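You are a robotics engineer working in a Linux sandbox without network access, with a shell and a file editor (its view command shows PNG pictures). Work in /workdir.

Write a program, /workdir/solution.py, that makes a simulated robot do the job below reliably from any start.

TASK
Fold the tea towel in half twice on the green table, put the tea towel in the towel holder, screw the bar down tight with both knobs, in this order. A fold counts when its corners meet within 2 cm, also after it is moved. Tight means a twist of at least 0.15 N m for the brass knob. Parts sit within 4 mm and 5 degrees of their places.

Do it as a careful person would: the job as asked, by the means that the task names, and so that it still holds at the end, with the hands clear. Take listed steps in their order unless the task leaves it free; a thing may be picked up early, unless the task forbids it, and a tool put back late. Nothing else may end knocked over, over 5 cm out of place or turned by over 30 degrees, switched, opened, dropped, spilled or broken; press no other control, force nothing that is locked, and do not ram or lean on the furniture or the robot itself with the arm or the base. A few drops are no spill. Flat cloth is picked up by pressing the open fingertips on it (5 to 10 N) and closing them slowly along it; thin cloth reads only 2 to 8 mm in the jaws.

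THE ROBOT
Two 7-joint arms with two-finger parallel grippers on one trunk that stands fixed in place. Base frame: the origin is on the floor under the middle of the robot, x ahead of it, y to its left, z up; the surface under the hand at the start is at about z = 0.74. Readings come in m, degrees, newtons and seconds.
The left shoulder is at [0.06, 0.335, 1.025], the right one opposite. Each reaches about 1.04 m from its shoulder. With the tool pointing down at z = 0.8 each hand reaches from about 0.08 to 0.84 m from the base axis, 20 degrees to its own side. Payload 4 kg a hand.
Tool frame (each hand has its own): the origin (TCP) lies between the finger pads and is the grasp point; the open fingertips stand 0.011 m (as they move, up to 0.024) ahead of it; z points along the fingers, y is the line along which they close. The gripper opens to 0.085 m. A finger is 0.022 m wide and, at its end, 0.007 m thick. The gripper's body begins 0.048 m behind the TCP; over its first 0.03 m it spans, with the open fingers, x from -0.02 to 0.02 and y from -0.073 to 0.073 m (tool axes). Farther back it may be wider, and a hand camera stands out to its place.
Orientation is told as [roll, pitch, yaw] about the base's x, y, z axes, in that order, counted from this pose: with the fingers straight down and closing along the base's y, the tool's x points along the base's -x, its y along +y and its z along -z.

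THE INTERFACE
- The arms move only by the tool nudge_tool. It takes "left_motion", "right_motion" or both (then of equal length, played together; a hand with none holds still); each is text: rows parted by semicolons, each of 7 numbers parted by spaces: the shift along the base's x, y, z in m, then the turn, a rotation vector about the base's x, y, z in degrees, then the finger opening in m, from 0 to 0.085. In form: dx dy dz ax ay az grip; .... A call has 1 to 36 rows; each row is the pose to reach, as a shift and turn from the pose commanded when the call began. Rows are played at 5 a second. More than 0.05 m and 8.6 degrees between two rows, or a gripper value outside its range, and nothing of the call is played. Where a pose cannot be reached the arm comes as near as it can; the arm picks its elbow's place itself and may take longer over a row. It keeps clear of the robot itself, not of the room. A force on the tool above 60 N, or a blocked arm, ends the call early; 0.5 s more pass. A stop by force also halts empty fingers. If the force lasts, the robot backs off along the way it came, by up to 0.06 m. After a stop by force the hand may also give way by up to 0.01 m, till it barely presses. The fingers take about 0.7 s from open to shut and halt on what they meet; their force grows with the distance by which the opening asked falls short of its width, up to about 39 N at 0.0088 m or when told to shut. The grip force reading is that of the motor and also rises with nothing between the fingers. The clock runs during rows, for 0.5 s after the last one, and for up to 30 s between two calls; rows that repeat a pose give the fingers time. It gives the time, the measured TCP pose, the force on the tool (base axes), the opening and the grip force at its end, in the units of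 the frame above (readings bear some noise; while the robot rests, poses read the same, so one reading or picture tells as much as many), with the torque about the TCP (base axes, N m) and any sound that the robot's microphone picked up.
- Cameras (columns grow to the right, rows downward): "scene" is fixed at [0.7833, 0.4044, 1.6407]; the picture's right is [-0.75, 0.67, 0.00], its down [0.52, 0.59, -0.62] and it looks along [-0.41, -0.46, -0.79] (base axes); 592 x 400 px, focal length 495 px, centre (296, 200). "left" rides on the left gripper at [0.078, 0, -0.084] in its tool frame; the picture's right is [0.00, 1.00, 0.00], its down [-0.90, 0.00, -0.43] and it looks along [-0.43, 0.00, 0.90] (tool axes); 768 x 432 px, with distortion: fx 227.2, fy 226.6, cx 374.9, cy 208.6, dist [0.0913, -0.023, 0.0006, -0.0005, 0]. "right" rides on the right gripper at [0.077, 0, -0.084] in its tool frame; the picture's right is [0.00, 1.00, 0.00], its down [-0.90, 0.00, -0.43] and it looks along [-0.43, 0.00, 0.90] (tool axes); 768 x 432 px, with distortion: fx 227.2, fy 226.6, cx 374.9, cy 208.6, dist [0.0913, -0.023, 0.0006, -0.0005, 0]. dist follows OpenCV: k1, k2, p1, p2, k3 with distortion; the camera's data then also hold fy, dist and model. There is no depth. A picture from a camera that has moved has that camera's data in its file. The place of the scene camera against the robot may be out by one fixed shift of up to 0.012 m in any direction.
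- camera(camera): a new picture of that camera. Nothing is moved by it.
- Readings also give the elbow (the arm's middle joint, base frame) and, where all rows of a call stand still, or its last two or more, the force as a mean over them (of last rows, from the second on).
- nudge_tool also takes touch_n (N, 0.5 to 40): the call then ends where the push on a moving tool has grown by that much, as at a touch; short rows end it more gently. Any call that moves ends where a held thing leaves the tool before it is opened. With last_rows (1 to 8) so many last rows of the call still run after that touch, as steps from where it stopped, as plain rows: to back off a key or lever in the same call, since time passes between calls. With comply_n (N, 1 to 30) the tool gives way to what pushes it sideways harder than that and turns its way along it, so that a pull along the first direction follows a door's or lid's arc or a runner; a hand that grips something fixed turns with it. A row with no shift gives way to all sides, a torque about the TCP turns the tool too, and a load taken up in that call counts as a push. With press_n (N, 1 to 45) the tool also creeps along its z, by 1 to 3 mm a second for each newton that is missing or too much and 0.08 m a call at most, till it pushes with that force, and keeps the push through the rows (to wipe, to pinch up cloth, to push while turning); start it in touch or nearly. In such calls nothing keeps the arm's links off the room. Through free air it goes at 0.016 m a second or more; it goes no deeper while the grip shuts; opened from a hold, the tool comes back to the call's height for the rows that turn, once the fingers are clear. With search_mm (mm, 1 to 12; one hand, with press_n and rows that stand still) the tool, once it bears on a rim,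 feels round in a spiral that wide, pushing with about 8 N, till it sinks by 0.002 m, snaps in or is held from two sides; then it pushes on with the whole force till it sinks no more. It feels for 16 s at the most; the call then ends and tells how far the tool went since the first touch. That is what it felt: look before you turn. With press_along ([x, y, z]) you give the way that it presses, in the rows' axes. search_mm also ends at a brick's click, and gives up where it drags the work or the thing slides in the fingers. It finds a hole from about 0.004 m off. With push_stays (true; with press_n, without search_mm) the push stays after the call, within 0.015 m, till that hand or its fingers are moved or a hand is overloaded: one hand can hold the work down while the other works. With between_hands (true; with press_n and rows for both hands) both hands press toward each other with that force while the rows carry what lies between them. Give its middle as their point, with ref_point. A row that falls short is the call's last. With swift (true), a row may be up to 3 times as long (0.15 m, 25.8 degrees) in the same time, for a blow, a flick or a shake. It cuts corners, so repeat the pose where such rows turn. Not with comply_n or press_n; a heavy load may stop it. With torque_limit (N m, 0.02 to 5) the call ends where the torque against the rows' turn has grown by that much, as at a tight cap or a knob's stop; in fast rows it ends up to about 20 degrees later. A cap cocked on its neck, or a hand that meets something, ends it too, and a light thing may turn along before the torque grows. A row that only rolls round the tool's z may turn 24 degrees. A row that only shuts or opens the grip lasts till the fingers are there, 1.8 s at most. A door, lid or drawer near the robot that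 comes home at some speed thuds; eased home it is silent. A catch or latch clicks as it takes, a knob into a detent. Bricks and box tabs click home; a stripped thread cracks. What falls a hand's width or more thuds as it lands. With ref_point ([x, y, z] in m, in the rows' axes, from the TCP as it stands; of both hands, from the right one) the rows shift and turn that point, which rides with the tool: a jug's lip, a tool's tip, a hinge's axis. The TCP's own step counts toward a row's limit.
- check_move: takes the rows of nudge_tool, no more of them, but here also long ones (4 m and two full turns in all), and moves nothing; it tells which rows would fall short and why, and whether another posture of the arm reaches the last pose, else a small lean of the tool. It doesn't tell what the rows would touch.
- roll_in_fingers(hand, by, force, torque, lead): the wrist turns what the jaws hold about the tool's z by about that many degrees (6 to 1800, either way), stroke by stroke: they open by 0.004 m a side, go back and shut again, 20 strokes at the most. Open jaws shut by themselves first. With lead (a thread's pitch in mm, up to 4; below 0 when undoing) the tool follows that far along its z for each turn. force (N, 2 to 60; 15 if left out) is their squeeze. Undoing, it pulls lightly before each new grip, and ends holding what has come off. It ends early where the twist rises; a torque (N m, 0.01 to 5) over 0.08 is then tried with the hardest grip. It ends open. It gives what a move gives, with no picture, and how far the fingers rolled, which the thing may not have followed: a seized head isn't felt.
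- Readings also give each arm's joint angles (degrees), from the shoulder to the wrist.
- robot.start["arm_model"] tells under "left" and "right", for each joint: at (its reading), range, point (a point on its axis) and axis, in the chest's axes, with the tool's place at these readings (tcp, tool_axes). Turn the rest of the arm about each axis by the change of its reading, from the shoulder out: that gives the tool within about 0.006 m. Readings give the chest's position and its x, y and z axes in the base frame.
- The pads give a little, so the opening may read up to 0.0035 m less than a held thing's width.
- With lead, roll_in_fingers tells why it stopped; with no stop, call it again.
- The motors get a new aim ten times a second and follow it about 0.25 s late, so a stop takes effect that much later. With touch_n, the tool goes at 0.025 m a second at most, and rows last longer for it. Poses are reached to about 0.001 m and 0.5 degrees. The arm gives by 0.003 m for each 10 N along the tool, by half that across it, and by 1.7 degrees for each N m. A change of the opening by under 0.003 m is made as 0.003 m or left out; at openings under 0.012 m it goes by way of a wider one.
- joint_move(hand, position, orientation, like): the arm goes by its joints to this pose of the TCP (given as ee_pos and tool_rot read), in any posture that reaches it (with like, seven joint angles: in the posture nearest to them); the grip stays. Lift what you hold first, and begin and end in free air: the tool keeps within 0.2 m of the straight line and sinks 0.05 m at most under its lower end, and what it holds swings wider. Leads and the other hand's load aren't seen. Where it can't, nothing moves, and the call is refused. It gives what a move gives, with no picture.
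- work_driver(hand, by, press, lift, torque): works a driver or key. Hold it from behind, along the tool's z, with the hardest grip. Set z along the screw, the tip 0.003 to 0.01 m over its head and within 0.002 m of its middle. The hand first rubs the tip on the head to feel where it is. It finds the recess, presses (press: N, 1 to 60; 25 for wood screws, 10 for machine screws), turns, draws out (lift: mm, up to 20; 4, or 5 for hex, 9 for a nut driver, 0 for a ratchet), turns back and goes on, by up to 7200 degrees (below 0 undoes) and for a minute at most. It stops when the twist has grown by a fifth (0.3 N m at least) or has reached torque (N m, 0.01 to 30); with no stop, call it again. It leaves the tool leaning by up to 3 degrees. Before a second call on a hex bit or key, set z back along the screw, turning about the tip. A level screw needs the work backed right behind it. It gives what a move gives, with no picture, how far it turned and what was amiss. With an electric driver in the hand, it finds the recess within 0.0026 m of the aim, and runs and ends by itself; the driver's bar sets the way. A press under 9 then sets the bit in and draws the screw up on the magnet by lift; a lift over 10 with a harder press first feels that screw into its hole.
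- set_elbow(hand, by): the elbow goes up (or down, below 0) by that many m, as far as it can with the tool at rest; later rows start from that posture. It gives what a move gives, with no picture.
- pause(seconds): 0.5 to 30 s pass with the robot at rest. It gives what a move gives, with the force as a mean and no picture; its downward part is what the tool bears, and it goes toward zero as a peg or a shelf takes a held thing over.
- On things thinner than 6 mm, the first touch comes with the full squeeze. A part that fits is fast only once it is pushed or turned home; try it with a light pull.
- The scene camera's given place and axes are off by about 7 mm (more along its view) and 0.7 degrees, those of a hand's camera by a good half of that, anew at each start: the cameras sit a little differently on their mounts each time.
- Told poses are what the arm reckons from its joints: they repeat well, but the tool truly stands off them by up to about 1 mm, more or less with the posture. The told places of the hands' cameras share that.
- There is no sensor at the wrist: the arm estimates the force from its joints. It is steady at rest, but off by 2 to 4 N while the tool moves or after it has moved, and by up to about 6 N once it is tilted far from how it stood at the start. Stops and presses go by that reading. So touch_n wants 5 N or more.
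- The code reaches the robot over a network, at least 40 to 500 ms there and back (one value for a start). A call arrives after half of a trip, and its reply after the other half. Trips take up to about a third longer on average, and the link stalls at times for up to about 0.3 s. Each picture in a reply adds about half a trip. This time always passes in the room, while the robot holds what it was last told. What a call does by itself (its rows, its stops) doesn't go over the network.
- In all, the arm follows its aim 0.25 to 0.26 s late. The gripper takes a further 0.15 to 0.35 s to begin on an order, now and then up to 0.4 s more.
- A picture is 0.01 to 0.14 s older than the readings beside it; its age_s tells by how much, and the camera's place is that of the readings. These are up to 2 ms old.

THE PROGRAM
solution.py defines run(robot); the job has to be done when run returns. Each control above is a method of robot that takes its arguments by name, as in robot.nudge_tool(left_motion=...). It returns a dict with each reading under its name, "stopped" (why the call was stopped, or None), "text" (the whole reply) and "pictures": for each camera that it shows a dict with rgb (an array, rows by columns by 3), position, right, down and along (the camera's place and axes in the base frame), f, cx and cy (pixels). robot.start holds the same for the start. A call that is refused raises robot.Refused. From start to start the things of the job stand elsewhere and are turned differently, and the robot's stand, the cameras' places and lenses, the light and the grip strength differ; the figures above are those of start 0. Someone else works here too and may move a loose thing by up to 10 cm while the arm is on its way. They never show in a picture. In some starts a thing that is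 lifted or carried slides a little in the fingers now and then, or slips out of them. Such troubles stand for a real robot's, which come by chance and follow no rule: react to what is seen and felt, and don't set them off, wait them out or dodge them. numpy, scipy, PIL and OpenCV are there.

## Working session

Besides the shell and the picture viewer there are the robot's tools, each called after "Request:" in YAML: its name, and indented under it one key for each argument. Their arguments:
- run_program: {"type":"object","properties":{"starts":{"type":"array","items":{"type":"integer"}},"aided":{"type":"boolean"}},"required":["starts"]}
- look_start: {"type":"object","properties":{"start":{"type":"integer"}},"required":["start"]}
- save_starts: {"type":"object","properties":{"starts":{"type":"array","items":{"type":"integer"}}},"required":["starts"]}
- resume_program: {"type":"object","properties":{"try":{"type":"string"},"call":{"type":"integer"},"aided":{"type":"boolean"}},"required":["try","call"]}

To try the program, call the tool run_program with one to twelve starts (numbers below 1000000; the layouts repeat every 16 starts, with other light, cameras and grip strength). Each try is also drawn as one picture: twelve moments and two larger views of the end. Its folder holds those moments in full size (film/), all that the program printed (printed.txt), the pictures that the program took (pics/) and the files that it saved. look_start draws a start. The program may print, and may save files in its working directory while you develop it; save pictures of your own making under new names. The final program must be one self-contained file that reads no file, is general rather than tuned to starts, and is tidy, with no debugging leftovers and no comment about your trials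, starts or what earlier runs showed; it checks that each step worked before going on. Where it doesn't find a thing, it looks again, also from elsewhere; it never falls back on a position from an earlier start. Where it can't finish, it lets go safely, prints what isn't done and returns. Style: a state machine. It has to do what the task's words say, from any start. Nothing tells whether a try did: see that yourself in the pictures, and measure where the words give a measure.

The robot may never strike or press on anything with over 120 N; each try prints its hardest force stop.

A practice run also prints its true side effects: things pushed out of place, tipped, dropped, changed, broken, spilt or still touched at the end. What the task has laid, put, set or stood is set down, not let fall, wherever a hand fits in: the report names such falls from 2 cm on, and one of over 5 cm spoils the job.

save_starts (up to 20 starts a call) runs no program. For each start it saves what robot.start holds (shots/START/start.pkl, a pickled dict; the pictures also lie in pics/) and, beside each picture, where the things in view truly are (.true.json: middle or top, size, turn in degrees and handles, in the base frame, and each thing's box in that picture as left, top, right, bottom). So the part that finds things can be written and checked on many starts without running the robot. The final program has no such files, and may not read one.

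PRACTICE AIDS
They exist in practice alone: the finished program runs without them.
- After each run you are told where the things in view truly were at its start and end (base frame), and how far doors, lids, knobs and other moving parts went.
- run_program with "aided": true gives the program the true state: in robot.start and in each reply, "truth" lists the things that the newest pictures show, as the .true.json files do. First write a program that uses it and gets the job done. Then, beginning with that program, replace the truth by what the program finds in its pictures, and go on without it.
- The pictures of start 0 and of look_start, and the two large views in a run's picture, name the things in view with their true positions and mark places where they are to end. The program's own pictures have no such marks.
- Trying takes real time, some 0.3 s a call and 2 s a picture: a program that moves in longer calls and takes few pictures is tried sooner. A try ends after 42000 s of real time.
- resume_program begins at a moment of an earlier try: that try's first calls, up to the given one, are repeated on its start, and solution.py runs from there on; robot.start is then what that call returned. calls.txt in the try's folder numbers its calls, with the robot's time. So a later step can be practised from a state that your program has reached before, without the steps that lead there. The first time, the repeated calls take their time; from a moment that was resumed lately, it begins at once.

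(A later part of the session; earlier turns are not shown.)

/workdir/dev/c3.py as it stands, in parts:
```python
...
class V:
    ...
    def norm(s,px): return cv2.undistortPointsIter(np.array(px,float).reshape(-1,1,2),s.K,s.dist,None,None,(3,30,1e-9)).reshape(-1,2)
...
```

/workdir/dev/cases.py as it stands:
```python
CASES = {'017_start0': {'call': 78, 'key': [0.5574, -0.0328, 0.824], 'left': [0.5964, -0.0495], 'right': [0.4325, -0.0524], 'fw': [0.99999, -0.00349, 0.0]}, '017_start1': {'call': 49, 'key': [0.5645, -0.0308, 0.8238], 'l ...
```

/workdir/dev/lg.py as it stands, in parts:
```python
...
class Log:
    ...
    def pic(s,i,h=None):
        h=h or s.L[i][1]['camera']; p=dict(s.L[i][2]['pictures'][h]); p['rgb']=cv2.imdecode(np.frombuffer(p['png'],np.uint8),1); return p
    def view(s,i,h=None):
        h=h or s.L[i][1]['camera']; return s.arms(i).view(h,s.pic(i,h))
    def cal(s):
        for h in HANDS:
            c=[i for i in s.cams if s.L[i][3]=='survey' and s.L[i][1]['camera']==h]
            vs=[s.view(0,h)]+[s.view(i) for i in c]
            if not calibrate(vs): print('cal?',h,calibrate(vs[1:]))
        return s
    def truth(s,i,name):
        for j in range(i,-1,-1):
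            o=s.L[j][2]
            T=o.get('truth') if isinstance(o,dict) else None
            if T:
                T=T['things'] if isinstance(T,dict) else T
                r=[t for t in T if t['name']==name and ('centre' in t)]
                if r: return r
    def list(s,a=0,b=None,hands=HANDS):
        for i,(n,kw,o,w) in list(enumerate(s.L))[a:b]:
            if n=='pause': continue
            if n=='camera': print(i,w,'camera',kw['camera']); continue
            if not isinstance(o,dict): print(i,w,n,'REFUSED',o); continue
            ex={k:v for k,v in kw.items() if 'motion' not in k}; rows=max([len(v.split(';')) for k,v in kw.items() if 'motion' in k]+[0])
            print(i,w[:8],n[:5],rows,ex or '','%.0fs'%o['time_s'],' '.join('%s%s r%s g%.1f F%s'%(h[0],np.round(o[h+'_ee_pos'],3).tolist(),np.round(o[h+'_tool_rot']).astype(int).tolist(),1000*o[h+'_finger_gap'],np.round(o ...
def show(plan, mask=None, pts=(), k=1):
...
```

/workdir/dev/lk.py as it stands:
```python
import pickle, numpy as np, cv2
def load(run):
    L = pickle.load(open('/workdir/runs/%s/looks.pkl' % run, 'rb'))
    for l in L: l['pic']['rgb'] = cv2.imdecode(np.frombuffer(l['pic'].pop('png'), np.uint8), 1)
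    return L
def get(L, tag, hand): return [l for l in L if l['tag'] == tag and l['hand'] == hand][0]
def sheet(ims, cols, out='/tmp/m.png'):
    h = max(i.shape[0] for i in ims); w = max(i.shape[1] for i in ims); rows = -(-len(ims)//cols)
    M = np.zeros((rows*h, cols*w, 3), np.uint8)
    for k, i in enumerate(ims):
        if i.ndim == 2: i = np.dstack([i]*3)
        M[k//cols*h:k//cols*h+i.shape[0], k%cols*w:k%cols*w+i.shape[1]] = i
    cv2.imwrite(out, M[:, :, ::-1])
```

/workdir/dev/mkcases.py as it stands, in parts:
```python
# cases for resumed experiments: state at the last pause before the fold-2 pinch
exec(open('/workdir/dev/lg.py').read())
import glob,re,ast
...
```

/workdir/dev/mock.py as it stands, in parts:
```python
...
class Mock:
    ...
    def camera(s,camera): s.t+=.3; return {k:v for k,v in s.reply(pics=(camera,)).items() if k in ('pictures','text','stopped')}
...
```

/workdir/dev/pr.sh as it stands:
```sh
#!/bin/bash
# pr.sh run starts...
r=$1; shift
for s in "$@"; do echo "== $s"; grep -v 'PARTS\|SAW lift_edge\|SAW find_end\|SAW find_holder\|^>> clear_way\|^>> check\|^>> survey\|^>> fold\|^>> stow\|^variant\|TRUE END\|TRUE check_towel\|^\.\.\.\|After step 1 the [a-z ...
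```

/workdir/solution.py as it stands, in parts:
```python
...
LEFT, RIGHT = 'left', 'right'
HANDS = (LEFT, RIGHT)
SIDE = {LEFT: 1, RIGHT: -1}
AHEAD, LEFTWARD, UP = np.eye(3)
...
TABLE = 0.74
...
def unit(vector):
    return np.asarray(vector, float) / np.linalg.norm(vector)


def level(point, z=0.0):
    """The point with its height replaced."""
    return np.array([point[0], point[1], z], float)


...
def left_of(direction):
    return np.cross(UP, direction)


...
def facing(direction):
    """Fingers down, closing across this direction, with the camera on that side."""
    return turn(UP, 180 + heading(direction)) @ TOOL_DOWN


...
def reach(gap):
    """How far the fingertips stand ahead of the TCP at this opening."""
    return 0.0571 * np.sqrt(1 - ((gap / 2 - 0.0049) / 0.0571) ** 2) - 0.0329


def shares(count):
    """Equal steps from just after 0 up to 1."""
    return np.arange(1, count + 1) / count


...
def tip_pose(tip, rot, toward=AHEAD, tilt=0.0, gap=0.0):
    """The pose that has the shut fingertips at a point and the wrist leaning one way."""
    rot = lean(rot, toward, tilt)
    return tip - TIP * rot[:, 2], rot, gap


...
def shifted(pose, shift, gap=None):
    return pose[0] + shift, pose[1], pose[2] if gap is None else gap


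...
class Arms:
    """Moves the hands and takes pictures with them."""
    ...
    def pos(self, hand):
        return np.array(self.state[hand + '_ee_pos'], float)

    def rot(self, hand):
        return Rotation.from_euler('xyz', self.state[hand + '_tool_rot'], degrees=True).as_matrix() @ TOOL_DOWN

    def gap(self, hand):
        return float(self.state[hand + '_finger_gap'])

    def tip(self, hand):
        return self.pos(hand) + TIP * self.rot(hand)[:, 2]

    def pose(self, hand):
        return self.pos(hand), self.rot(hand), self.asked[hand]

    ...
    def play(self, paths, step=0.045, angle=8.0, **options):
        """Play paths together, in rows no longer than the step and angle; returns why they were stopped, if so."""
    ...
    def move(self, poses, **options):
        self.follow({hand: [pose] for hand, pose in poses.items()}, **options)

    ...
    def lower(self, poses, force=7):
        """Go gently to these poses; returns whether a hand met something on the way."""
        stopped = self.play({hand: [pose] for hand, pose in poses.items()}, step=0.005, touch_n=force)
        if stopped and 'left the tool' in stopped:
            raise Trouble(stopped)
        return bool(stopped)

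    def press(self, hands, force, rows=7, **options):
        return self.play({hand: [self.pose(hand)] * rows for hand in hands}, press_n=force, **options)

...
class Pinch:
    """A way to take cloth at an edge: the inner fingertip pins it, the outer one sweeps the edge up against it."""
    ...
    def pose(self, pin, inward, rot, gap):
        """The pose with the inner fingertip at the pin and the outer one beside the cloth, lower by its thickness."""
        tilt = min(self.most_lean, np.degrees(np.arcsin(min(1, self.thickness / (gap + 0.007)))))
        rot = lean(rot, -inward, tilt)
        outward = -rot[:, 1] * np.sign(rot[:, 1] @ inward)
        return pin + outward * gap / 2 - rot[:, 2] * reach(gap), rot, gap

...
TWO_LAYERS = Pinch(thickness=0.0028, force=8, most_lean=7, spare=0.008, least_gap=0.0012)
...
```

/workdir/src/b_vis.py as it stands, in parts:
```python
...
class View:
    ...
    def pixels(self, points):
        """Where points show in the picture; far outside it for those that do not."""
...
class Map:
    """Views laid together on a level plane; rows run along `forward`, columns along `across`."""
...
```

```bash
cd /workdir; cat > dev/rs.py <<'E'


# ================= resumed experiments (development only)
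import os, time, traceback
def case(robot):
    p = np.array(robot.start['left_ee_pos'])
    name = min(CASES, key=lambda k: np.linalg.norm(np.array(CASES[k]['key']) - p)); c = CASES[name]
    return name, {h: np.array([*c[h], 0.742]) for h in HANDS}, unit(c['fw'])
class Shots:
    def __init__(s, arms): s.arms, s.ims, s.truth = arms, [], None
    def snap(s, tag, hand=LEFT, box=(230, 190, 520, 400), k=2):
        a = s.arms; o = a.robot.camera(camera=hand); im = o['pictures'][hand]['rgb'][box[1]:box[3], box[0]:box[2]]
        im = cv2.resize(im, None, fx=k, fy=k, interpolation=cv2.INTER_CUBIC).copy()
        cv2.putText(im, tag, (4, 16), 0, .55, (255, 255, 0), 2); s.ims.append(im)
        T = o.get('truth'); T = T['things'] if isinstance(T, dict) else T or []
        for t in T:
            if t['name'] == 'tea towel': s.truth = t
        s.say(tag, hand)
    def say(s, tag, hand=LEFT):
        a = s.arms; o = a.state; R = a.rot(hand); gp = a.gap(hand)
        tips = [a.pos(hand) + R[:, 2] * reach(gp) + q * R[:, 1] * w for q, w in ((1, gp / 2), (-1, gp / 2 + .007), (-1, gp / 2), (1, gp / 2 + .007))]
        inn, out = (tips[0], tips[1]) if tips[0][1] > tips[1][1] else (tips[2], tips[3])
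        c = np.round(1000 * np.array(s.truth['own_corners'])[[0, 3]] - [0, 0, 740]).astype(int).tolist() if s.truth else ''
        print('%s g%.1f in%.1f/%.1f out%.1f F%.0f,%.0f T%.2f %s' % (tag, 1000 * gp, 1000 * inn[1], 1000 * (inn[2] - .74), 1000 * (out[2] - .74), o[hand + '_ft_force'][1], o[hand + '_ft_force'][2], o[hand + '_wrist_torque'][0], str(c).replace(' ', '')))
    def save(s, cols=3):
        if not s.ims: return
        ims = s.ims + [0 * s.ims[0]] * (-len(s.ims) % cols)
        cv2.imwrite('m.png', np.vstack([np.hstack(ims[i:i + cols]) for i in range(0, len(ims), cols)])[..., ::-1])
def run(robot):
    arms = Arms(robot); S = Shots(arms); t0 = time.time()
    try: experiment(arms, S, *case(robot))
    except Exception: print(traceback.format_exc())
    S.save(); print('real %.0f' % (time.time() - t0))
E
cat > dev/r1.py <<'E'
def experiment(arms, S, name, edges, fw):
    P = TWO_LAYERS; inward = left_of(fw); rot = facing(fw); h = LEFT; depth = 0.040
    start = P.pose(level(edges[h] + depth * inward, TABLE + P.thickness), inward, rot, depth + P.spare)
    arms.move({h: shifted(start, 0.025 * UP)}, step=0.03)
    arms.lower({h: shifted(start, 0.003 * UP)}, force=9)
    arms.press([h], P.force); S.snap('pressed')
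    gaps = [0.048, 0.040, 0.036, 0.032, 0.028, 0.022, 0.016, 0.008, 0]
    for a, b in zip(gaps, gaps[1:]):
        n = max(1, round((a - b) / 0.004)); steps = np.arange(2 * n + 3)
        sweep = P.sweep(arms, h, inward, rot, b + (a - b) * np.maximum(1 - steps / 2 / n, 0))
        orders = b + (a - b) * np.maximum(1 - (steps[1:] // 2 + 1) / n, 0)
        arms.play({h: [shifted(p, 0, o) for p, o in zip(sweep, orders)]}); S.snap('%.0f' % (1000 * b))
E
cat > dev/buildr.sh <<'E'
#!/bin/bash
cd /workdir; cat src/[a-f]_*.py dev/cases.py dev/rs.py dev/$1 > solution.py; python3 -c "import ast;ast.parse(open('/workdir/solution.py').read())" && wc -l solution.py
E
chmod +x dev/buildr.sh; dev/buildr.sh r1.py
```

```text
1437 solution.py
```

Request:
resume_program:
  try: "019_start0"
  call: 68
  aided: true

```text
start 0: the program ran to its end; ended at 179 s after 20 calls; force stops 0; side effects: tea towel is still touched; picture: runs/020_start0/film.png
truly, at the start (base frame, m): tea towel middle [0.585, 0.08, 0.741], its own corners [[0.802, -0.074, 0.741], [0.804, 0.237, 0.741], [0.366, 0.238, 0.741], [0.367, -0.077, 0.742]], 99% lying open; green table top [0.675, 0.29, 0.74], turned 90.0 degrees; towel holder top [0.515, -0.265, 0.748], turned -180.0 degrees; holder bar middle [0.5, -0.097, 0.748], turned -179.0 degrees; brass knob middle [0.718, -0.122, 0.749], turned 95.0 degrees; brass knob middle [0.749, -0.182, 0.749], turned 97.0 degrees; towel holder middle [0.515, -0.265, 0.772], turned -180.0 degrees
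truly, at the end (base frame, m): tea towel middle [0.528, 0.111, 0.742], its own corners [[0.615, -0.024, 0.741], [0.629, 0.267, 0.741], [0.63, 0.268, 0.743], [0.612, -0.019, 0.768]], 49% lying open; towel holder top [0.515, -0.265, 0.748], turned -180.0 degrees; holder bar middle [0.5, -0.097, 0.748], turned -179.0 degrees; brass knob middle [0.718, -0.122, 0.749], turned 95.0 degrees; brass knob middle [0.749, -0.182, 0.749], turned 97.0 degrees; towel holder middle [0.515, -0.265, 0.772], turned -180.0 degrees
pressed g48.8 in-10.5/3.0 out0.3 F1,8 T-0.01 [[623,-50,1],[619,-39,24]]
40 g40.0 in-12.9/2.7 out0.3 F-3,6 T0.21 [[624,-52,1],[620,-42,23]]
36 g36.0 in-12.3/2.7 out0.2 F-1,6 T0.10 [[624,-49,1],[620,-41,22]]
32 g32.3 in-12.1/2.5 out0.2 F-2,6 T0.13 [[623,-47,1],[618,-40,23]]
28 g28.0 in-13.2/2.5 out0.2 F-2,5 T0.14 [[623,-44,3],[616,-39,25]]
22 g22.4 in-11.8/2.8 out0.1 F-3,5 T0.14 [[622,-38,1],[622,-35,21]]
16 g16.0 in-12.8/2.6 out-0.1 F-3,4 T0.22 [[621,-31,1],[621,-29,22]]
8 g8.0 in-11.8/2.5 out0.8 F-2,5 T0.17 [[617,-24,1],[616,-22,26]]
0 g2.9 in-13.4/2.4 out1.3 F-1,5 T0.11 [[615,-24,1],[612,-19,28]]
real 407
```

View /workdir/runs/020_start0/m.png

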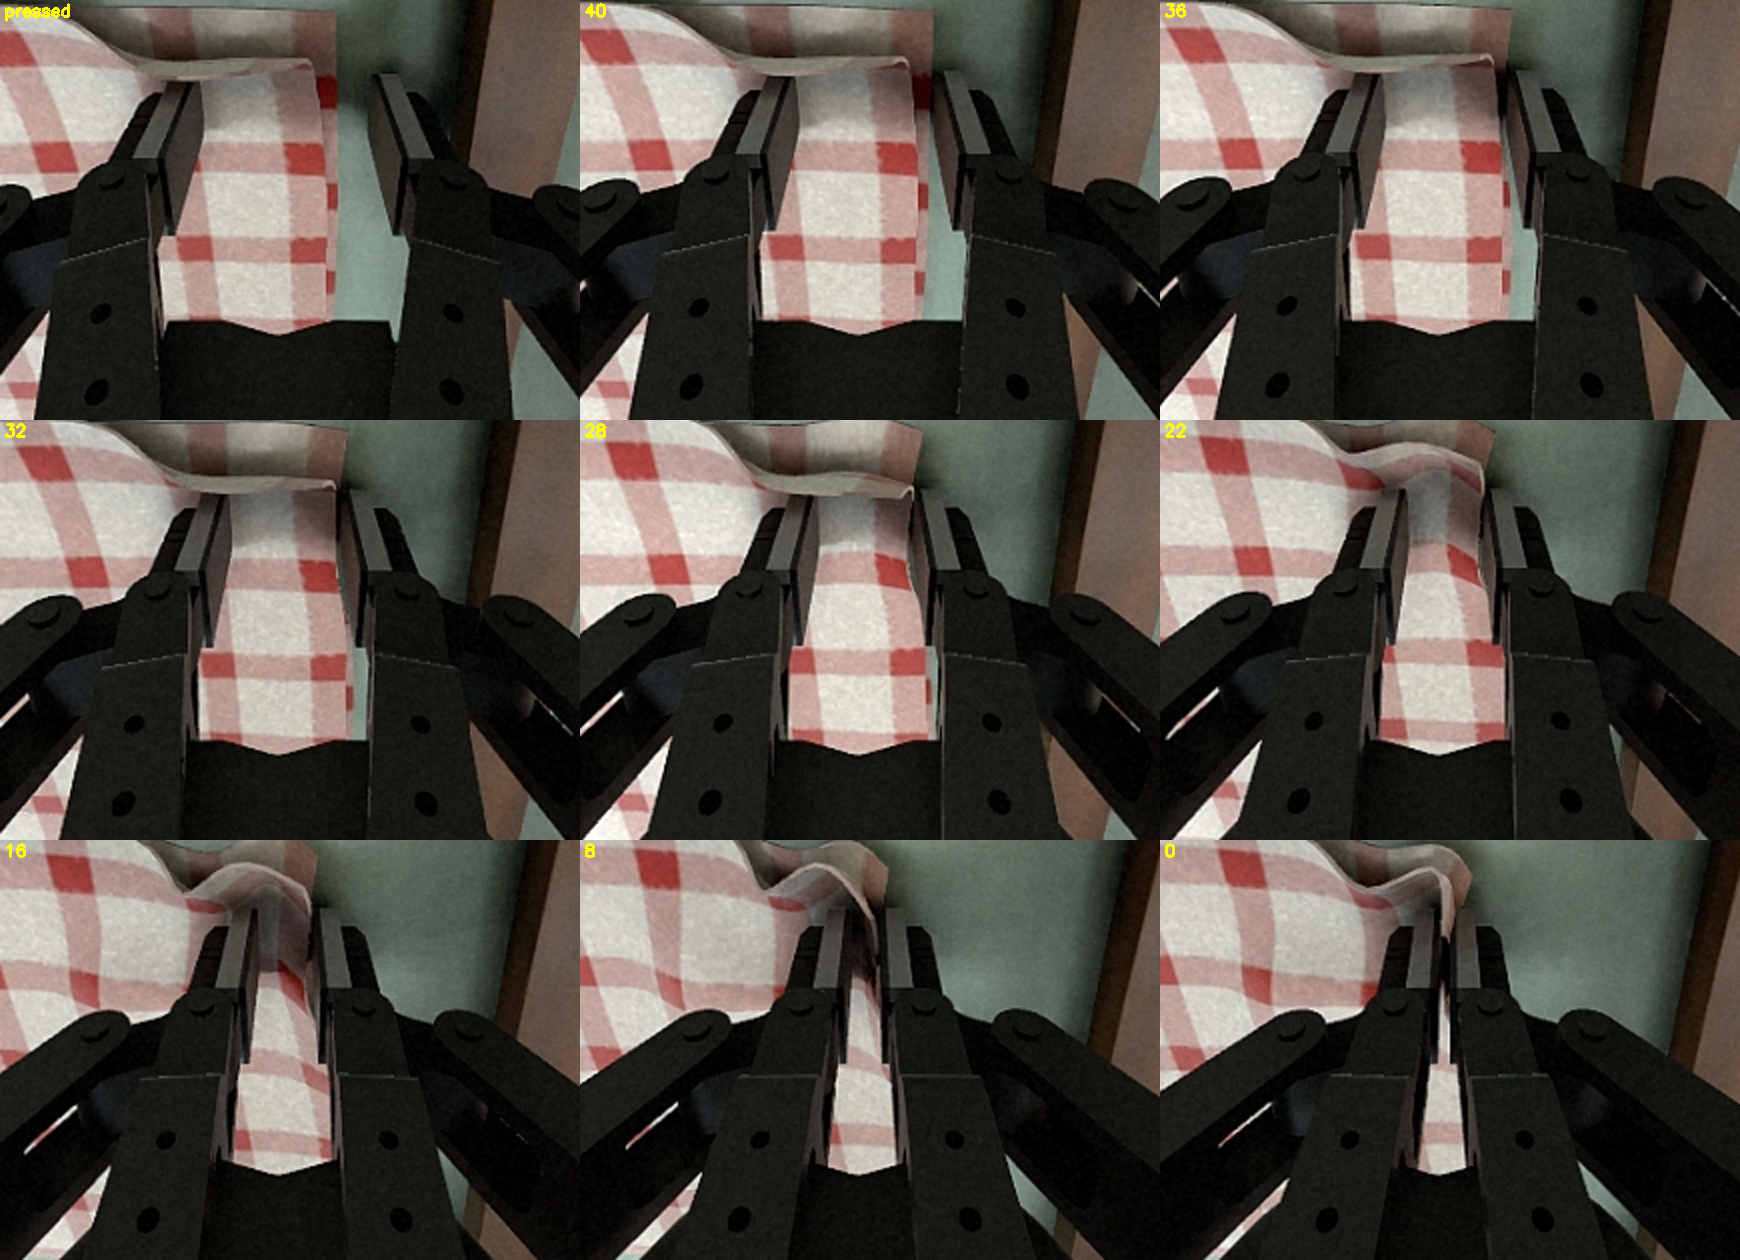

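```bash
cd /workdir; cat > dev/r2.py <<'E'
def pinch_both(arms, P, edges, depths, inwards, rot, keep=None, rate=0.004):
    starts = {h: P.pose(level(e + depths[h] * inwards[h], TABLE + P.thickness), inwards[h], rot, depths[h] + P.spare) for h, e in edges.items()}
    arms.move({h: shifted(p, 0.025 * UP) for h, p in starts.items()}, step=0.03)
    arms.lower({h: shifted(p, 0.003 * UP) for h, p in starts.items()}, force=9)
    arms.press(edges, P.force)
    gaps = {h: p[2] for h, p in starts.items()}
    for _ in range(3):
        count = max(2, round(max(gaps.values()) / rate)); paths = {}
        for h, gap in gaps.items():
            steps = np.arange(2 * count + 4)
            sweep = P.sweep(arms, h, inwards[h], rot, gap * np.maximum(1 - steps / 2 / count, 0))
            orders = gap * np.maximum(1 - (steps[1:] // 2 + 1) / count, 0)
            paths[h] = [shifted(p, 0, o) for p, o in zip(sweep, orders)]
        stopped = arms.play(paths, **({'press_n': keep} if keep else {}))
        gaps = {h: arms.gap(h) for h in edges}
        if not stopped: break
        print('stopped', stopped)
def experiment(arms, S, name, edges, fw):
    P = Pinch(V['t'], V['f'], V['lean'], 0.008, 0); rot = facing(fw); lf = left_of(fw)
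    S.snap('', LEFT); S.ims = []; c = np.array(S.truth['own_corners'])
    inset = V.get('inset', 0.028)
    right = edges[LEFT] - (inset - 0.028) * fw
    left = c[1] - inset * fw + max(0, (c[2] - c[1]) @ lf) * lf
    print(V)
    arms.move({LEFT: tip_pose(level(left, TABLE + 0.05), rot, gap=0.05)})
    arms.move({RIGHT: tip_pose(level(right, TABLE + 0.05), rot, gap=0.05)})
    pinch_both(arms, P, {RIGHT: right, LEFT: left}, dict.fromkeys(HANDS, V['d']), {RIGHT: lf, LEFT: -lf}, rot, V.get('keep'))
    for h in HANDS: S.say(h, h)
    arms.play({h: [tip_pose(arms.tip(h) + t * (0.06 * UP - SIDE[h] * 0.02 * lf), rot) for t in shares(4)] for h in HANDS})
    S.snap('r', RIGHT, (230, 100, 520, 400), 1); S.snap('l', LEFT, (230, 100, 520, 400), 1)
    print('Z c0 c3 | c1 c2', np.round(1000 * np.array(S.truth['own_corners'])[[0, 3, 1, 2], 2] - 740))
E
cat > dev/v.sh <<'E'
#!/bin/bash
# v.sh exp.py "dict"
cd /workdir; { cat src/[a-f]_*.py dev/cases.py dev/rs.py dev/$1; echo "V = dict($2)"; } > solution.py; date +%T
E
chmod +x dev/v.sh; dev/v.sh r2.py "t=.0028,f=8,lean=7,d=.046"
```

```text
20:35:58
```

Request:
resume_program:
  try: "019_start0"
  call: 68
  aided: true

```text
start 0: the program ran to its end; ended at 171 s after 10 calls; force stops 0; side effects: tea towel is still touched; picture: runs/021_start0/film.png
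truly, at the start (base frame, m): tea towel middle [0.585, 0.08, 0.741], its own corners [[0.802, -0.074, 0.741], [0.804, 0.237, 0.741], [0.366, 0.238, 0.741], [0.367, -0.077, 0.742]], 99% lying open; green table top [0.675, 0.29, 0.74], turned 90.0 degrees; towel holder top [0.515, -0.265, 0.748], turned -180.0 degrees; holder bar middle [0.5, -0.097, 0.748], turned -179.0 degrees; brass knob middle [0.718, -0.122, 0.749], turned 95.0 degrees; brass knob middle [0.749, -0.182, 0.749], turned 97.0 degrees; towel holder middle [0.515, -0.265, 0.772], turned -180.0 degrees
truly, at the end (base frame, m): tea towel middle [0.537, 0.11, 0.761], its own corners [[0.621, 0.011, 0.798], [0.624, 0.204, 0.796], [0.625, 0.202, 0.803], [0.621, 0.0, 0.803]], 39% lying open; green table top [0.675, 0.29, 0.74], turned 90.0 degrees; towel holder top [0.515, -0.265, 0.748], turned -180.0 degrees; holder bar middle [0.5, -0.097, 0.748], turned -179.0 degrees; brass knob middle [0.718, -0.122, 0.749], turned 95.0 degrees; brass knob middle [0.749, -0.182, 0.749], turned 97.0 degrees; towel holder middle [0.515, -0.265, 0.772], turned -180.0 degrees; yellow t-shirt middle [0.601, 0.53, 0.742], its own corners (two of the hem, then the upper outer ends) [[0.369, 0.364, 0.742], [0.369, 0.697, 0.742], [0.716, 0.783, 0.743], [0.716, 0.278, 0.743]], the middle of its top edge [0.804, 0.53, 0.742], 100% lying open
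 g85.1 in5.6/74.2 out74.4 F-1,1 T0.17 [[623,-50,1],[623,-41,17]]
{'t': 0.0028, 'f': 8, 'lean': 7, 'd': 0.046}
left g3.2 in224.7/1.7 out2.9 F0,7 T0.14 [[623,-50,1],[623,-41,17]]
right g6.7 in-2.5/1.8 out-0.0 F-4,5 T0.42 [[623,-50,1],[623,-41,17]]
r g6.7 in16.7/58.5 out58.6 F-1,0 T0.29 [[621,11,59],[621,0,64]]
l g3.2 in203.9/58.1 out58.1 F-1,-1 T0.32 [[621,11,59],[621,0,63]]
Z c0 c3 | c1 c2 [59. 63. 56. 63.]
real 302
```

```bash
cd /workdir; dev/v.sh r2.py "t=.0028,f=16,lean=5,d=.040"
```

```text
20:42:17
```

Request:
resume_program:
  try: "019_start0"
  call: 68
  aided: true

```text
start 0: the program ran to its end; ended at 175 s after 10 calls; force stops 0; side effects: tea towel is still touched; picture: runs/022_start0/film.png
truly, at the start (base frame, m): tea towel middle [0.585, 0.08, 0.741], its own corners [[0.802, -0.074, 0.741], [0.804, 0.237, 0.741], [0.366, 0.238, 0.741], [0.367, -0.077, 0.742]], 99% lying open; green table top [0.675, 0.29, 0.74], turned 90.0 degrees; towel holder top [0.515, -0.265, 0.748], turned -180.0 degrees; holder bar middle [0.5, -0.097, 0.748], turned -179.0 degrees; brass knob middle [0.718, -0.122, 0.749], turned 95.0 degrees; brass knob middle [0.749, -0.182, 0.749], turned 97.0 degrees; towel holder middle [0.515, -0.265, 0.772], turned -180.0 degrees
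truly, at the end (base frame, m): tea towel middle [0.535, 0.106, 0.753], its own corners [[0.631, -0.053, 0.741], [0.607, 0.223, 0.786], [0.623, 0.208, 0.796], [0.615, 0.008, 0.819]], 45% lying open; green table top [0.675, 0.29, 0.74], turned 90.0 degrees; towel holder top [0.515, -0.265, 0.748], turned -180.0 degrees; holder bar middle [0.5, -0.097, 0.748], turned -179.0 degrees; brass knob middle [0.718, -0.122, 0.749], turned 95.0 degrees; brass knob middle [0.749, -0.182, 0.749], turned 97.0 degrees; towel holder middle [0.515, -0.265, 0.772], turned -180.0 degrees; yellow t-shirt middle [0.601, 0.53, 0.742], its own corners (two of the hem, then the upper outer ends) [[0.369, 0.364, 0.742], [0.369, 0.697, 0.742], [0.716, 0.783, 0.743], [0.716, 0.278, 0.743]], the middle of its top edge [0.804, 0.53, 0.742], 100% lying open
 g85.1 in5.6/74.2 out74.4 F-1,1 T0.17 [[623,-50,1],[623,-41,17]]
{'t': 0.0028, 'f': 16, 'lean': 5, 'd': 0.04}
left g4.5 in232.5/1.7 out2.7 F3,14 T0.13 [[623,-50,1],[623,-41,17]]
right g3.5 in-9.9/1.9 out1.0 F-5,12 T0.37 [[623,-50,1],[623,-41,17]]
r g1.9 in8.9/52.6 out52.7 F-2,-0 T0.33 [[631,-53,1],[616,9,80]]
l g4.0 in210.2/53.3 out53.2 F-2,-2 T0.25 [[631,-53,1],[616,9,80]]
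Z c0 c3 | c1 c2 [ 1. 80. 46. 56.]
real 247
```

```bash
cd /workdir; for s in 0 1 3 4 6 7 9 10; do echo "== $s"; grep 'TRUE fold\|TRUE stow\|TRUE check_stowed\|After step [23]\|PINCH' runs/017_start$s/printed.txt | sed 's/np.float64//g; s/, /,/g' | cut -c4-140; done; grep 'TRUE\|After' runs/019_start3/printed.txt
```

```text
== 0
PINCH {'left': ([0.3675,0.202],2.4),'right': ([0.3664,-0.0412],2.9)}
TRUE fold_once c1 [0.63,0.263,0.741] rel [[3,-1,1],[-5,-310,15],[-6,-313,0]] max 313 top 0.757
PINCH {'left': ([0.5964,-0.0495],7.7),'right': ([0.4325,-0.0524],6.7)}
TRUE fold_twice c1 [0.636,0.165,0.741] rel [[3,-1,1],[8,0,4],[5,-8,6]] max 11 top 0.758
er step 2 the left corners are 12 mm apart.
PINCH {'right': ([0.4879,0.0062],4.0)}
TRUE stow c1 [0.59,-0.164,0.749] rel [[3,0,2],[5,1,6],[-1,-22,7]] max 24 top 0.772
er step 3 the left corners are 9 mm apart.
TRUE check_stowed c1 [0.59,-0.164,0.749] rel [[3,0,2],[5,1,6],[3,-4,8]] max 9 top 0.766
== 1
PINCH {'left': ([0.3661,0.2],2.4),'right': ([0.3671,-0.04],2.4)}
TRUE fold_once c1 [0.627,0.266,0.741] rel [[4,-1,2],[5,-312,9],[1,-314,0]] max 314 top 0.752
PINCH {'left': ([0.6009,-0.0508],7.6),'right': ([0.4377,-0.052],6.8)}
TRUE fold_twice c1 [0.639,0.161,0.741] rel [[3,0,2],[8,0,8],[4,-7,8]] max 11 top 0.758
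er step 2 the left corners are 11 mm apart.
PINCH {'right': ([0.4814,0.0093],4.4)}
TRUE stow c1 [0.597,-0.164,0.749] rel [[3,0,2],[6,1,7],[3,-11,7]] max 13 top 0.776
er step 3 the left corners are 7 mm apart.
TRUE check_stowed c1 [0.597,-0.164,0.749] rel [[3,0,2],[6,1,6],[6,-5,7]] max 10 top 0.773
== 3
PINCH {'left': ([0.3671,0.2026],2.3),'right': ([0.3683,-0.0401],2.3)}
TRUE fold_once c1 [0.626,0.267,0.741] rel [[4,-1,1],[8,-312,10],[3,-314,0]] max 314 top 0.753
PINCH {'left': ([0.6032,-0.0471],7.9),'right': ([0.4397,-0.0522],6.3)}
TRUE fold_twice c1 [0.638,0.166,0.741] rel [[3,-1,1],[7,6,6],[2,-4,6]] max 11 top 0.766
er step 2 the left corners are 10 mm apart.
PINCH {'right': ([0.4917,0.0159],10.9)}
TRUE stow c1 [0.594,-0.167,0.749] rel [[3,0,1],[5,2,7],[7,-15,5]] max 17 top 0.783
er step 3 the left corners are 10 mm apart.
TRUE check_stowed c1 [0.594,-0.167,0.749] rel [[3,1,2],[4,4,4],[5,-4,6]] max 9 top 0.783
== 4
PINCH {'left': ([0.368,0.201],2.7),'right': ([0.3673,-0.041],2.4)}
TRUE fold_once c1 [0.63,0.264,0.741] rel [[5,-3,1],[-6,-315,12],[-8,-314,0]] max 315 top 0.755
PINCH {'left': ([0.594,-0.053],5.3),'right': ([0.432,-0.0493],7.1)}
TRUE fold_twice c1 [0.642,0.159,0.741] rel [[5,-3,2],[10,-1,8],[8,-20,5]] max 22 top 0.759
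er step 2 the left corners are 18 mm apart.
PINCH {'right': ([0.4901,0.0204],7.1)}
TRUE stow c1 [0.598,-0.164,0.749] rel [[4,0,2],[9,1,8],[11,-27,5]] max 30 top 0.772
er step 3 the left corners are 10 mm apart.
TRUE check_stowed c1 [0.598,-0.164,0.749] rel [[4,0,2],[9,1,8],[8,-8,7]] max 13 top 0.772
== 6
PINCH {'left': ([0.3671,0.202],2.4),'right': ([0.3664,-0.0417],2.9)}
TRUE fold_once c1 [0.629,0.265,0.741] rel [[4,-1,2],[-4,-313,12],[-6,-314,0]] max 314 top 0.755
PINCH {'left': ([0.5955,-0.0488],6.5),'right': ([0.431,-0.0507],3.1)}
TRUE fold_twice c1 [0.639,0.163,0.741] rel [[3,0,2],[7,1,7],[-2,-10,11]] max 15 top 0.761
er step 2 the left corners are 15 mm apart.
PINCH {'right': ([0.4811,0.0108],4.3)}
TRUE stow c1 [0.582,-0.167,0.749] rel [[3,1,2],[8,2,6],[5,-11,6]] max 13 top 0.779
er step 3 the left corners are 15 mm apart.
TRUE check_stowed c1 [0.582,-0.167,0.749] rel [[3,1,2],[8,3,6],[15,-8,6]] max 18 top 0.776
== 7
PINCH {'left': ([0.3661,0.2],2.5),'right': ([0.3659,-0.0397],2.5)}
TRUE fold_once c1 [0.625,0.264,0.741] rel [[3,-1,1],[-3,-313,11],[-4,-313,0]] max 313 top 0.754
PINCH {'left': ([0.5897,-0.0521],5.3),'right': ([0.4267,-0.049],6.8)}
TRUE fold_twice c1 [0.635,0.159,0.741] rel [[3,-1,1],[11,3,7],[-2,-42,20]] max 49 top 0.765
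er step 2 the left corners are 15 mm apart.
PINCH {'right': ([0.4784,0.0317],5.9)}
TRUE stow c1 [0.584,-0.16,0.765] rel [[3,-1,2],[10,0,4],[15,-11,-6]] max 20 top 0.769
er step 3 the left corners are 6 mm apart.
TRUE check_stowed c1 [0.585,-0.162,0.764] rel [[2,0,3],[9,1,7],[12,-5,1]] max 13 top 0.771
== 9
PINCH {'left': ([0.365,0.202],2.3),'right': ([0.3674,-0.0406],2.3)}
TRUE fold_once c1 [0.624,0.27,0.741] rel [[2,0,2],[13,-311,10],[8,-314,0]] max 314 top 0.754
PINCH {'left': ([0.603,-0.044],7.3),'right': ([0.445,-0.0537],7.5)}
TRUE fold_twice c1 [0.635,0.171,0.741] rel [[3,0,2],[8,4,6],[3,-4,7]] max 11 top 0.761
er step 2 the left corners are 9 mm apart.
PINCH {'right': ([0.4952,0.0108],9.1)}
TRUE stow c1 [0.603,-0.168,0.749] rel [[3,0,2],[6,1,8],[-1,-20,7]] max 22 top 0.781
er step 3 the left corners are 12 mm apart.
TRUE check_stowed c1 [0.603,-0.168,0.749] rel [[4,5,2],[8,5,5],[7,-10,13]] max 19 top 0.772
== 10
PINCH {'left': ([0.3674,0.202],2.3),'right': ([0.3664,-0.041],2.6)}
TRUE fold_once c1 [0.629,0.264,0.741] rel [[5,-2,1],[-5,-315,11],[-6,-314,0]] max 315 top 0.754
PINCH {'left': ([0.5941,-0.0526],2.6),'right': ([0.43,-0.051],5.6)}
TRUE fold_twice c1 [0.636,0.162,0.741] rel [[4,-2,1],[8,-2,10],[-133,-181,0]] max 228 top 0.781
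er step 2 the left corners are 10 mm apart.
PINCH {'right': ([0.4786,0.0068],3.3)}
TRUE stow c1 [0.643,0.083,0.741] rel [[3,-3,1],[-1,-1,14],[-141,-267,48]] max 306 top 0.813
   TRUE fold_once c1 [0.625, 0.267, 0.741] rel [[1, 2, 2], [5, -307, 10], [-1, -313, 0]] max 315 top 0.754
After step 1 the left corners are 1 mm apart.
After step 1 the right corners are 4 mm apart.
   TRUE check_towel c1 [0.625, 0.267, 0.741] rel [[1, 2, 2], [5, -307, 10], [-1, -313, 0]] max 315 top 0.754
   TRUE fold_twice c1 [0.637, 0.171, 0.741] rel [[1, 2, 2], [4, 5, 7], [-1, -2, 8]] max 9 top 0.756
After step 2 the left corners are 11 mm apart.
   TRUE check_towel c1 [0.637, 0.171, 0.741] rel [[1, 2, 2], [4, 5, 7], [-1, -2, 8]] max 9 top 0.756
   TRUE stow c1 [0.612, -0.184, 0.749] rel [[2, 3, 2], [3, 5, 6], [-23, -27, 5]] max 41 top 0.787
After step 3 the left corners are 10 mm apart.
   TRUE check_stowed c1 [0.612, -0.184, 0.749] rel [[2, 3, 2], [3, 5, 6], [-23, -27, 5]] max 41 top 0.787
   TRUE END c1 [0.612, -0.184, 0.749] rel [[2, 3, 2], [3, 5, 6], [-23, -27, 5]] max 41 top 0.787
```

```bash
cd /workdir; cat > dev/p2.py <<'E'
exec(open('/workdir/dev/lg.py').read())
ims=[]
for run in ['019_start3','017_start0','017_start4','017_start6','017_start9','017_start7']:
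    g=Log(run).cal()
    cs=[i for i in g.cams if g.L[i][3]=='check_stowed'][3:]
    for i in cs[1:][:1]+cs[2:][-1:]:
        T=g.truth(i,'tea towel')[0]; c=np.array(T['own_corners'])
        m=Map([g.view(i)],level(c[1],0.754)-[0.035,0.035,0],(0.07,0.07),step=0.0005)
        im=show(m,None,c).copy(); cv2.putText(im,run[:3]+run[9:]+' %d'%i,(3,14),0,.5,(255,255,0),1); ims.append(im)
sheet(ims,4)
E
python3 dev/p2.py
```

```text
(no output)
```

View /tmp/m.png

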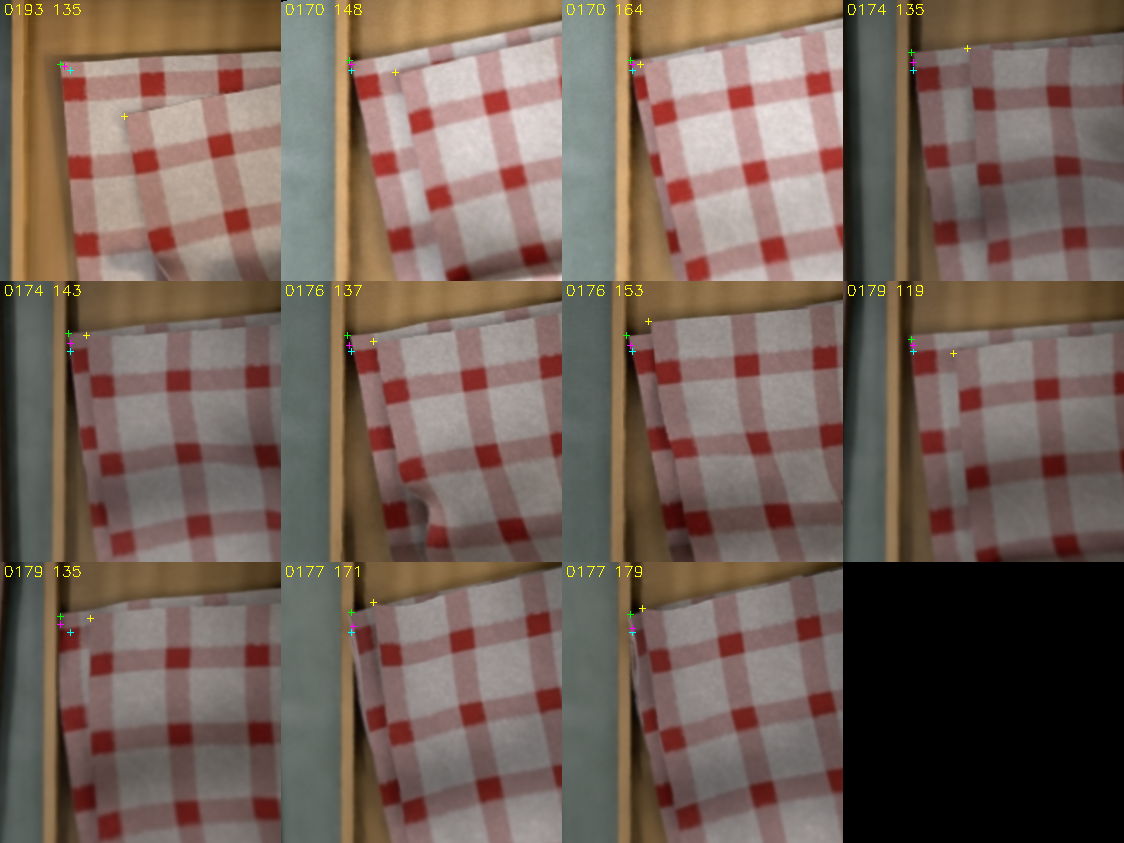

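```bash
cd /workdir; dev/pr.sh 019 2 8 5 | cut -c1-150 | head -90; python3 - <<'E'
exec(open('/workdir/dev/lg.py').read())
g=Log('019_start8'); g.list(36,62,(RIGHT,))
for i in g.cams:
    if 30<i<100: 
        t=[t for t in g.L[i][2].get('truth',[]) if t['name']=='holder bar']
        if t: print(i,t[0]['centre'],t[0]['yaw'],t[0]['tilt'])
E
```

```text
== 2
>> lay_bar call 18 t=39 real=154
   SAW find_bar [[ 0.401  -0.0973  0.756 ]
 [ 0.6849 -0.095   0.756 ]]
   SAW take_bar [0.0001 0.0022 0.    ]
   NOTE 45 stopped in row 4 (right hand): the held thing left the tool; the commanded pose is now the measured one
lay_bar: stopped in row 4 (right hand): the held thing left the tool; the commanded pose is now the measured one
>> lay_bar call 46 t=84 real=316
lay_bar: the bar cannot be found
>> lay_bar call 73 t=119 real=437
lay_bar: the bar cannot be found
Not done: lay the bar on; tighten the first knob; tighten the second knob
END t=153 real=557
== 8
>> lay_bar call 18 t=47 real=168
   SAW find_bar [[ 0.3823 -0.1297  0.756 ]
 [ 0.6656 -0.1162  0.756 ]]
   NOTE 44 stopped in row 3 (right hand): the held thing left the tool; the commanded pose is now the measured one
lay_bar: stopped in row 3 (right hand): the held thing left the tool; the commanded pose is now the measured one
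>> lay_bar call 50 t=120 real=400
   SAW find_bar [[ 0.382  -0.1363  0.756 ]
 [ 0.6658 -0.1176  0.756 ]]
lay_bar: the fingers met something on the way down
>> lay_bar call 74 t=169 real=573
   SAW find_bar [[ 0.3824 -0.1367  0.756 ]
 [ 0.6652 -0.1181  0.756 ]]
lay_bar: the fingers met something on the way down
Not done: lay the bar on; tighten the first knob; tighten the second knob
END t=240 real=770
== 5
>> lay_bar call 18 t=46 real=169
   SAW find_bar [[ 0.3725 -0.122   0.756 ]
 [ 0.6545 -0.1005  0.756 ]]
   SAW take_bar [0.0002 0.0026 0.    ]
   SAW bar_in_hand {'slide': (-0.0014270627190787557),'drop': (-0.005446088659882942),'rise': (0.8266132586087788)}
   NOTE 57 the right tool went since the first touch: [-0.0014,0.0031,-0.0109]
   NOTE 57 stopped in row 7 (right hand): it sank and bears again,or is held from two sides; the commanded pose is now the measured one
lay_bar: the bar did not go over the studs
>> lay_bar call 65 t=139 real=520
   SAW find_bar [[ 0.3719 -0.1229  0.756 ]
 [ 0.6561 -0.1251  0.756 ]]
   SAW take_bar [0.0003 0.0013 0.    ]
   SAW bar_in_hand {'slide': (-0.0),'drop': (-0.0041575866528937855),'rise': (0.0)}
   NOTE 103 the right tool went since the first touch: [0.0001,0.003,-0.0145]
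   NOTE 103 stopped in row 7 (right hand): it sank and bears again,or is held from two sides; the commanded pose is now the measured one
>> set_knob call 106 t=217 real=779
   SAW bar_is_on True
   SAW find_loose_knobs (array([ 0.7192,-0.2294, 0.749 ]),[array([ 0.7589,-0.1483, 0.749 ])])
   NOTE 151 the right tool went since the first touch: [0.0015,0.0023,-0.0078]
   NOTE 151 stopped in row 7 (right hand): it sank and bears again,or is held from two sides; the commanded pose is now the measured one
>> tighten_knob call 151 t=301 real=1147
   NOTE 152 fingers rolled: 850.0
   NOTE 152 strokes: 6
   NOTE 153 fingers rolled: 900.0
   NOTE 153 strokes: 6
   NOTE 154 fingers rolled: 460.0
   NOTE 154 strokes: 9
   NOTE 154 stopped: the twist at the wrist rose to the torque asked for
   SAW feel_top 0.8120004752002704
>> set_knob call 160 t=519 real=2349
   SAW bar_is_on True
   SAW find_loose_knobs (array([ 0.7589,-0.1485, 0.749 ]),[])
>> tighten_knob call 204 t=595 real=2598
   NOTE 205 fingers rolled: 810.0
   NOTE 205 strokes: 6
   NOTE 206 fingers rolled: 900.0
   NOTE 206 strokes: 6
   NOTE 207 fingers rolled: 481.0
   NOTE 207 strokes: 6
   NOTE 208 fingers rolled: 293.0
   NOTE 208 strokes: 10
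   NOTE 208 stopped: the twist at the wrist rose to the torque asked for
   SAW feel_top 0.8121032897659156
The job is done.
END t=881 real=4099
36 lay_bar joint 0 {'hand': 'right', 'position': [0.4912, -0.1424, 0.9503], 'orientation': [0.09459156173662196, -0.10513056803689966, -177.2794835681282], 'like': [24.06842790265949, 35, 0, 80, 0, 65, -21.347737422411807]} 85s r[0.492,-0.143,0.95] r[0,0,-178] g85.1 F[-2,-1,-1] 
37 lay_bar nudge 5  88s r[0.523,-0.123,0.798] r[0,0,-177] g37.6 F[0,-1,0] 
38 lay_bar joint 0 {'hand': 'left', 'position': [0.4821, 0.2403, 0.9405], 'orientation': [0.19860010378014956, -0.20139016546716176, 89.99930190084768], 'like': [12.645171868309355, 35, 0, 80, 0, 65, 77.35482813169065]} 94s r[0.523,-0.123,0.798] r[0,0,-177] g38.0 F[0,-1,0] 
39 lay_bar nudge 5  96s  
41 lay_bar camera left
42 lay_bar nudge 7 {'touch_n': 7} 100s r[0.524,-0.123,0.766] r[0,0,-177] g37.6 F[0,-2,2] 
43 lay_bar nudge 4  103s r[0.524,-0.123,0.767] r[0,0,-178] g22.1 F[0,-2,0] 
44 lay_bar nudge 3  104s r[0.524,-0.122,0.851] r[0,0,-178] g7.3 F[-1,-1,-1] stopped in row 3 (right hand): the held thing left the tool;
45 lay_bar joint 0 {'hand': 'left', 'position': [0.5238, 0.0569, 0.8663], 'orientation': [30.100973128747317, -0.15924092027557166, 179.8765154822854], 'like': [30.94740344160907, 35, 0, 80, 0, 65, -30.94740344160906]} 110s r[0.524,-0.122,0.851] r[0,0,-178] g0.0 F[-1,-1,-1] 
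46 lay_bar nudge 5  112s  
47 lay_bar nudge 3  113s r[0.516,-0.119,0.792] r[0,0,-180] g0.0 F[-1,-1,0] 
48 lay_bar nudge 6 {'touch_n': 7} 115s r[0.516,-0.118,0.78] r[0,0,-180] g0.0 F[-2,0,0] stopped in row 5 (right hand): the force on the tool changed
49 lay_bar nudge 3  118s r[0.515,-0.12,0.78] r[0,0,180] g37.0 F[-2,1,-1] 
50 lay_bar nudge 3  120s r[0.516,-0.119,0.855] r[0,0,180] g37.0 F[-1,-2,-1] 
51 lay_bar joint 0 {'hand': 'right', 'position': [0.5159, -0.1192, 0.8552], 'orientation': [-0.29947276207586854, 0.10156804286767933, 89.99947276207585], 'like': [25.330507038158064, 35, 0, 80, 0, 65, -115.33050703815807]} 125s r[0.516,-0.119,0.856] r[0,0,90] g37.0 F[0,0,-1] 
52 lay_bar nudge 4  127s r[0.529,-0.242,0.96] r[0,0,90] g85.1 F[-1,0,1] 
54 lay_bar camera right
55 lay_bar nudge 5  132s r[0.366,-0.188,0.855] r[0,0,90] g85.1 F[-2,0,-1] 
57 lay_bar camera right
58 lay_bar nudge 7  136s r[0.65,-0.188,0.855] r[0,0,90] g85.1 F[-1,0,0] 
60 lay_bar camera right
61 lay_bar nudge 3  141s r[0.57,-0.142,0.928] r[0,0,90] g85.1 F[-3,0,1] 
32 [0.523, -0.123, 0.748] -177.0 0
35 [0.523, -0.123, 0.748] -177.0 0
41 [0.523, -0.123, 0.748] -177.0 0
54 [0.523, -0.127, 0.748] -176.0 0
57 [0.523, -0.127, 0.748] -176.0 0
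60 [0.523, -0.127, 0.748] -176.0 0
63 [0.523, -0.127, 0.748] -176.0 0
66 [0.523, -0.127, 0.748] -176.0 0
72 [0.523, -0.127, 0.748] -176.0 0
80 [0.523, -0.127, 0.748] -176.0 0
83 [0.523, -0.127, 0.748] -176.0 0
86 [0.523, -0.127, 0.748] -176.0 0
89 [0.523, -0.127, 0.748] -176.0 0
92 [0.523, -0.127, 0.748] -176.0 0
95 [0.523, -0.127, 0.748] -176.0 0
```

```bash
cd /workdir; python3 - <<'E'
exec(open('/workdir/dev/lg.py').read())
g=Log('019_start5').cal()
ims=[]
for i in g.cams:
    if g.L[i][3]=='set_knob' and i<152:
        v=g.view(i); T=g.truth(i,'brass knob')
        for t in T or []:
            c=np.array(t['centre']); d=np.linalg.norm(c-v.place)
            u,w=v.pixels(c[None]); u,w=int(u[0]),int(w[0])
            if d<0.26 and 30<u<738 and 30<w<400:
                im=cv2.resize(g.pic(i)['rgb'][w-30:w+30,u-30:u+30],None,fx=4,fy=4,interpolation=cv2.INTER_CUBIC).copy(); cv2.putText(im,'%d %.2f'%(i,d),(3,14),0,.5,(255,255,0),1); ims.append(im)
g2=Log('019_start2').cal()
g2.list(43,50,(RIGHT,))
for i in (53,56,59,62):
    if i in g2.cams: print(i,g2.truth(i,'holder bar'))
print(g2.cams)
cv2.imwrite('/tmp/a.png',g2.pic([i for i in g2.cams if i>58][0])['rgb'][...,::-1])
sheet(ims[:10],5)
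a=cv2.imread('/tmp/a.png'); m=cv2.imread('/tmp/m.png'); a=cv2.resize(a,(m.shape[1],int(432*m.shape[1]/768))); cv2.imwrite('/tmp/m.png',np.vstack([m,a]))
g=Log('019_start8'); g.list(68,75,(RIGHT,)); print(g.truth(70,'towel holder'))
E
```

```text
43 lay_bar nudge 4  80s r[0.543,-0.096,0.767] r[0,0,-180] g22.0 F[0,2,-1] 
44 lay_bar nudge 3  82s r[0.542,-0.097,0.851] r[0,0,-180] g22.0 F[0,1,-1] 
45 lay_bar nudge 4  83s r[0.522,-0.225,0.85] r[0,0,-180] g0.0 F[0,1,1] stopped in row 4 (right hand): the held thing left the tool;
46 lay_bar nudge 1  84s r[0.522,-0.225,0.86] r[0,0,-180] g0.0 F[0,2,-1] 
47 lay_bar joint 0 {'hand': 'left', 'position': [0.543, 0.0838, 0.866], 'orientation': [30.20034145257651, -0.25928214081281925, 179.84909298588786], 'like': [27.47816653752128, 35, 0, 80, 0, 65, -27.478166537521272]} 88s r[0.522,-0.225,0.86] r[0,0,-180] g0.0 F[0,2,-1] 
48 lay_bar nudge 5  90s  
49 lay_bar joint 0 {'hand': 'right', 'position': [0.5217, -0.225, 0.8597], 'orientation': [-0.10086899637154806, 0.09912338557525921, 89.99982548028194], 'like': [13.400886020892981, 35, 0, 80, 0, 65, -103.400886020893]} 96s r[0.522,-0.225,0.86] r[0,0,90] g0.0 F[0,1,0] 
[5, 7, 12, 13, 16, 18, 23, 26, 29, 32, 35, 41, 52, 55, 58, 61, 64, 67, 70, 73, 76, 79, 82, 85, 88, 91, 94, 97]
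68 lay_bar nudge 5  156s r[0.524,-0.127,0.797] r[0,0,-176] g38.3 F[-1,1,0] 
69 lay_bar joint 0 {'hand': 'left', 'position': [0.4819, 0.2397, 0.9396], 'orientation': [-0.00017453301380434524, -0.09999984769118148, 90.00000015230859], 'like': [12.72852386375876, 35, 0, 80, 0, 65, 77.27147613624126]} 161s r[0.524,-0.127,0.797] r[0,0,-176] g38.3 F[-1,1,0] 
70 lay_bar nudge 5  163s  
72 lay_bar camera left
73 lay_bar nudge 7 {'touch_n': 7} 168s r[0.524,-0.127,0.779] r[0,0,-176] g38.3 F[0,0,0] stopped in row 6 (right hand): the force on the tool changed
74 lay_bar nudge 3  169s r[0.523,-0.127,0.86] r[0,0,-176] g38.3 F[-1,0,-1] 
[{'name': 'towel holder', 'centre': [0.515, -0.265, 0.772], 'size': [0.298, 0.218, 0.065], 'yaw': -180.0, 'tilt': 0, 'foot_top_z': [0.74, 0.805]}]
```

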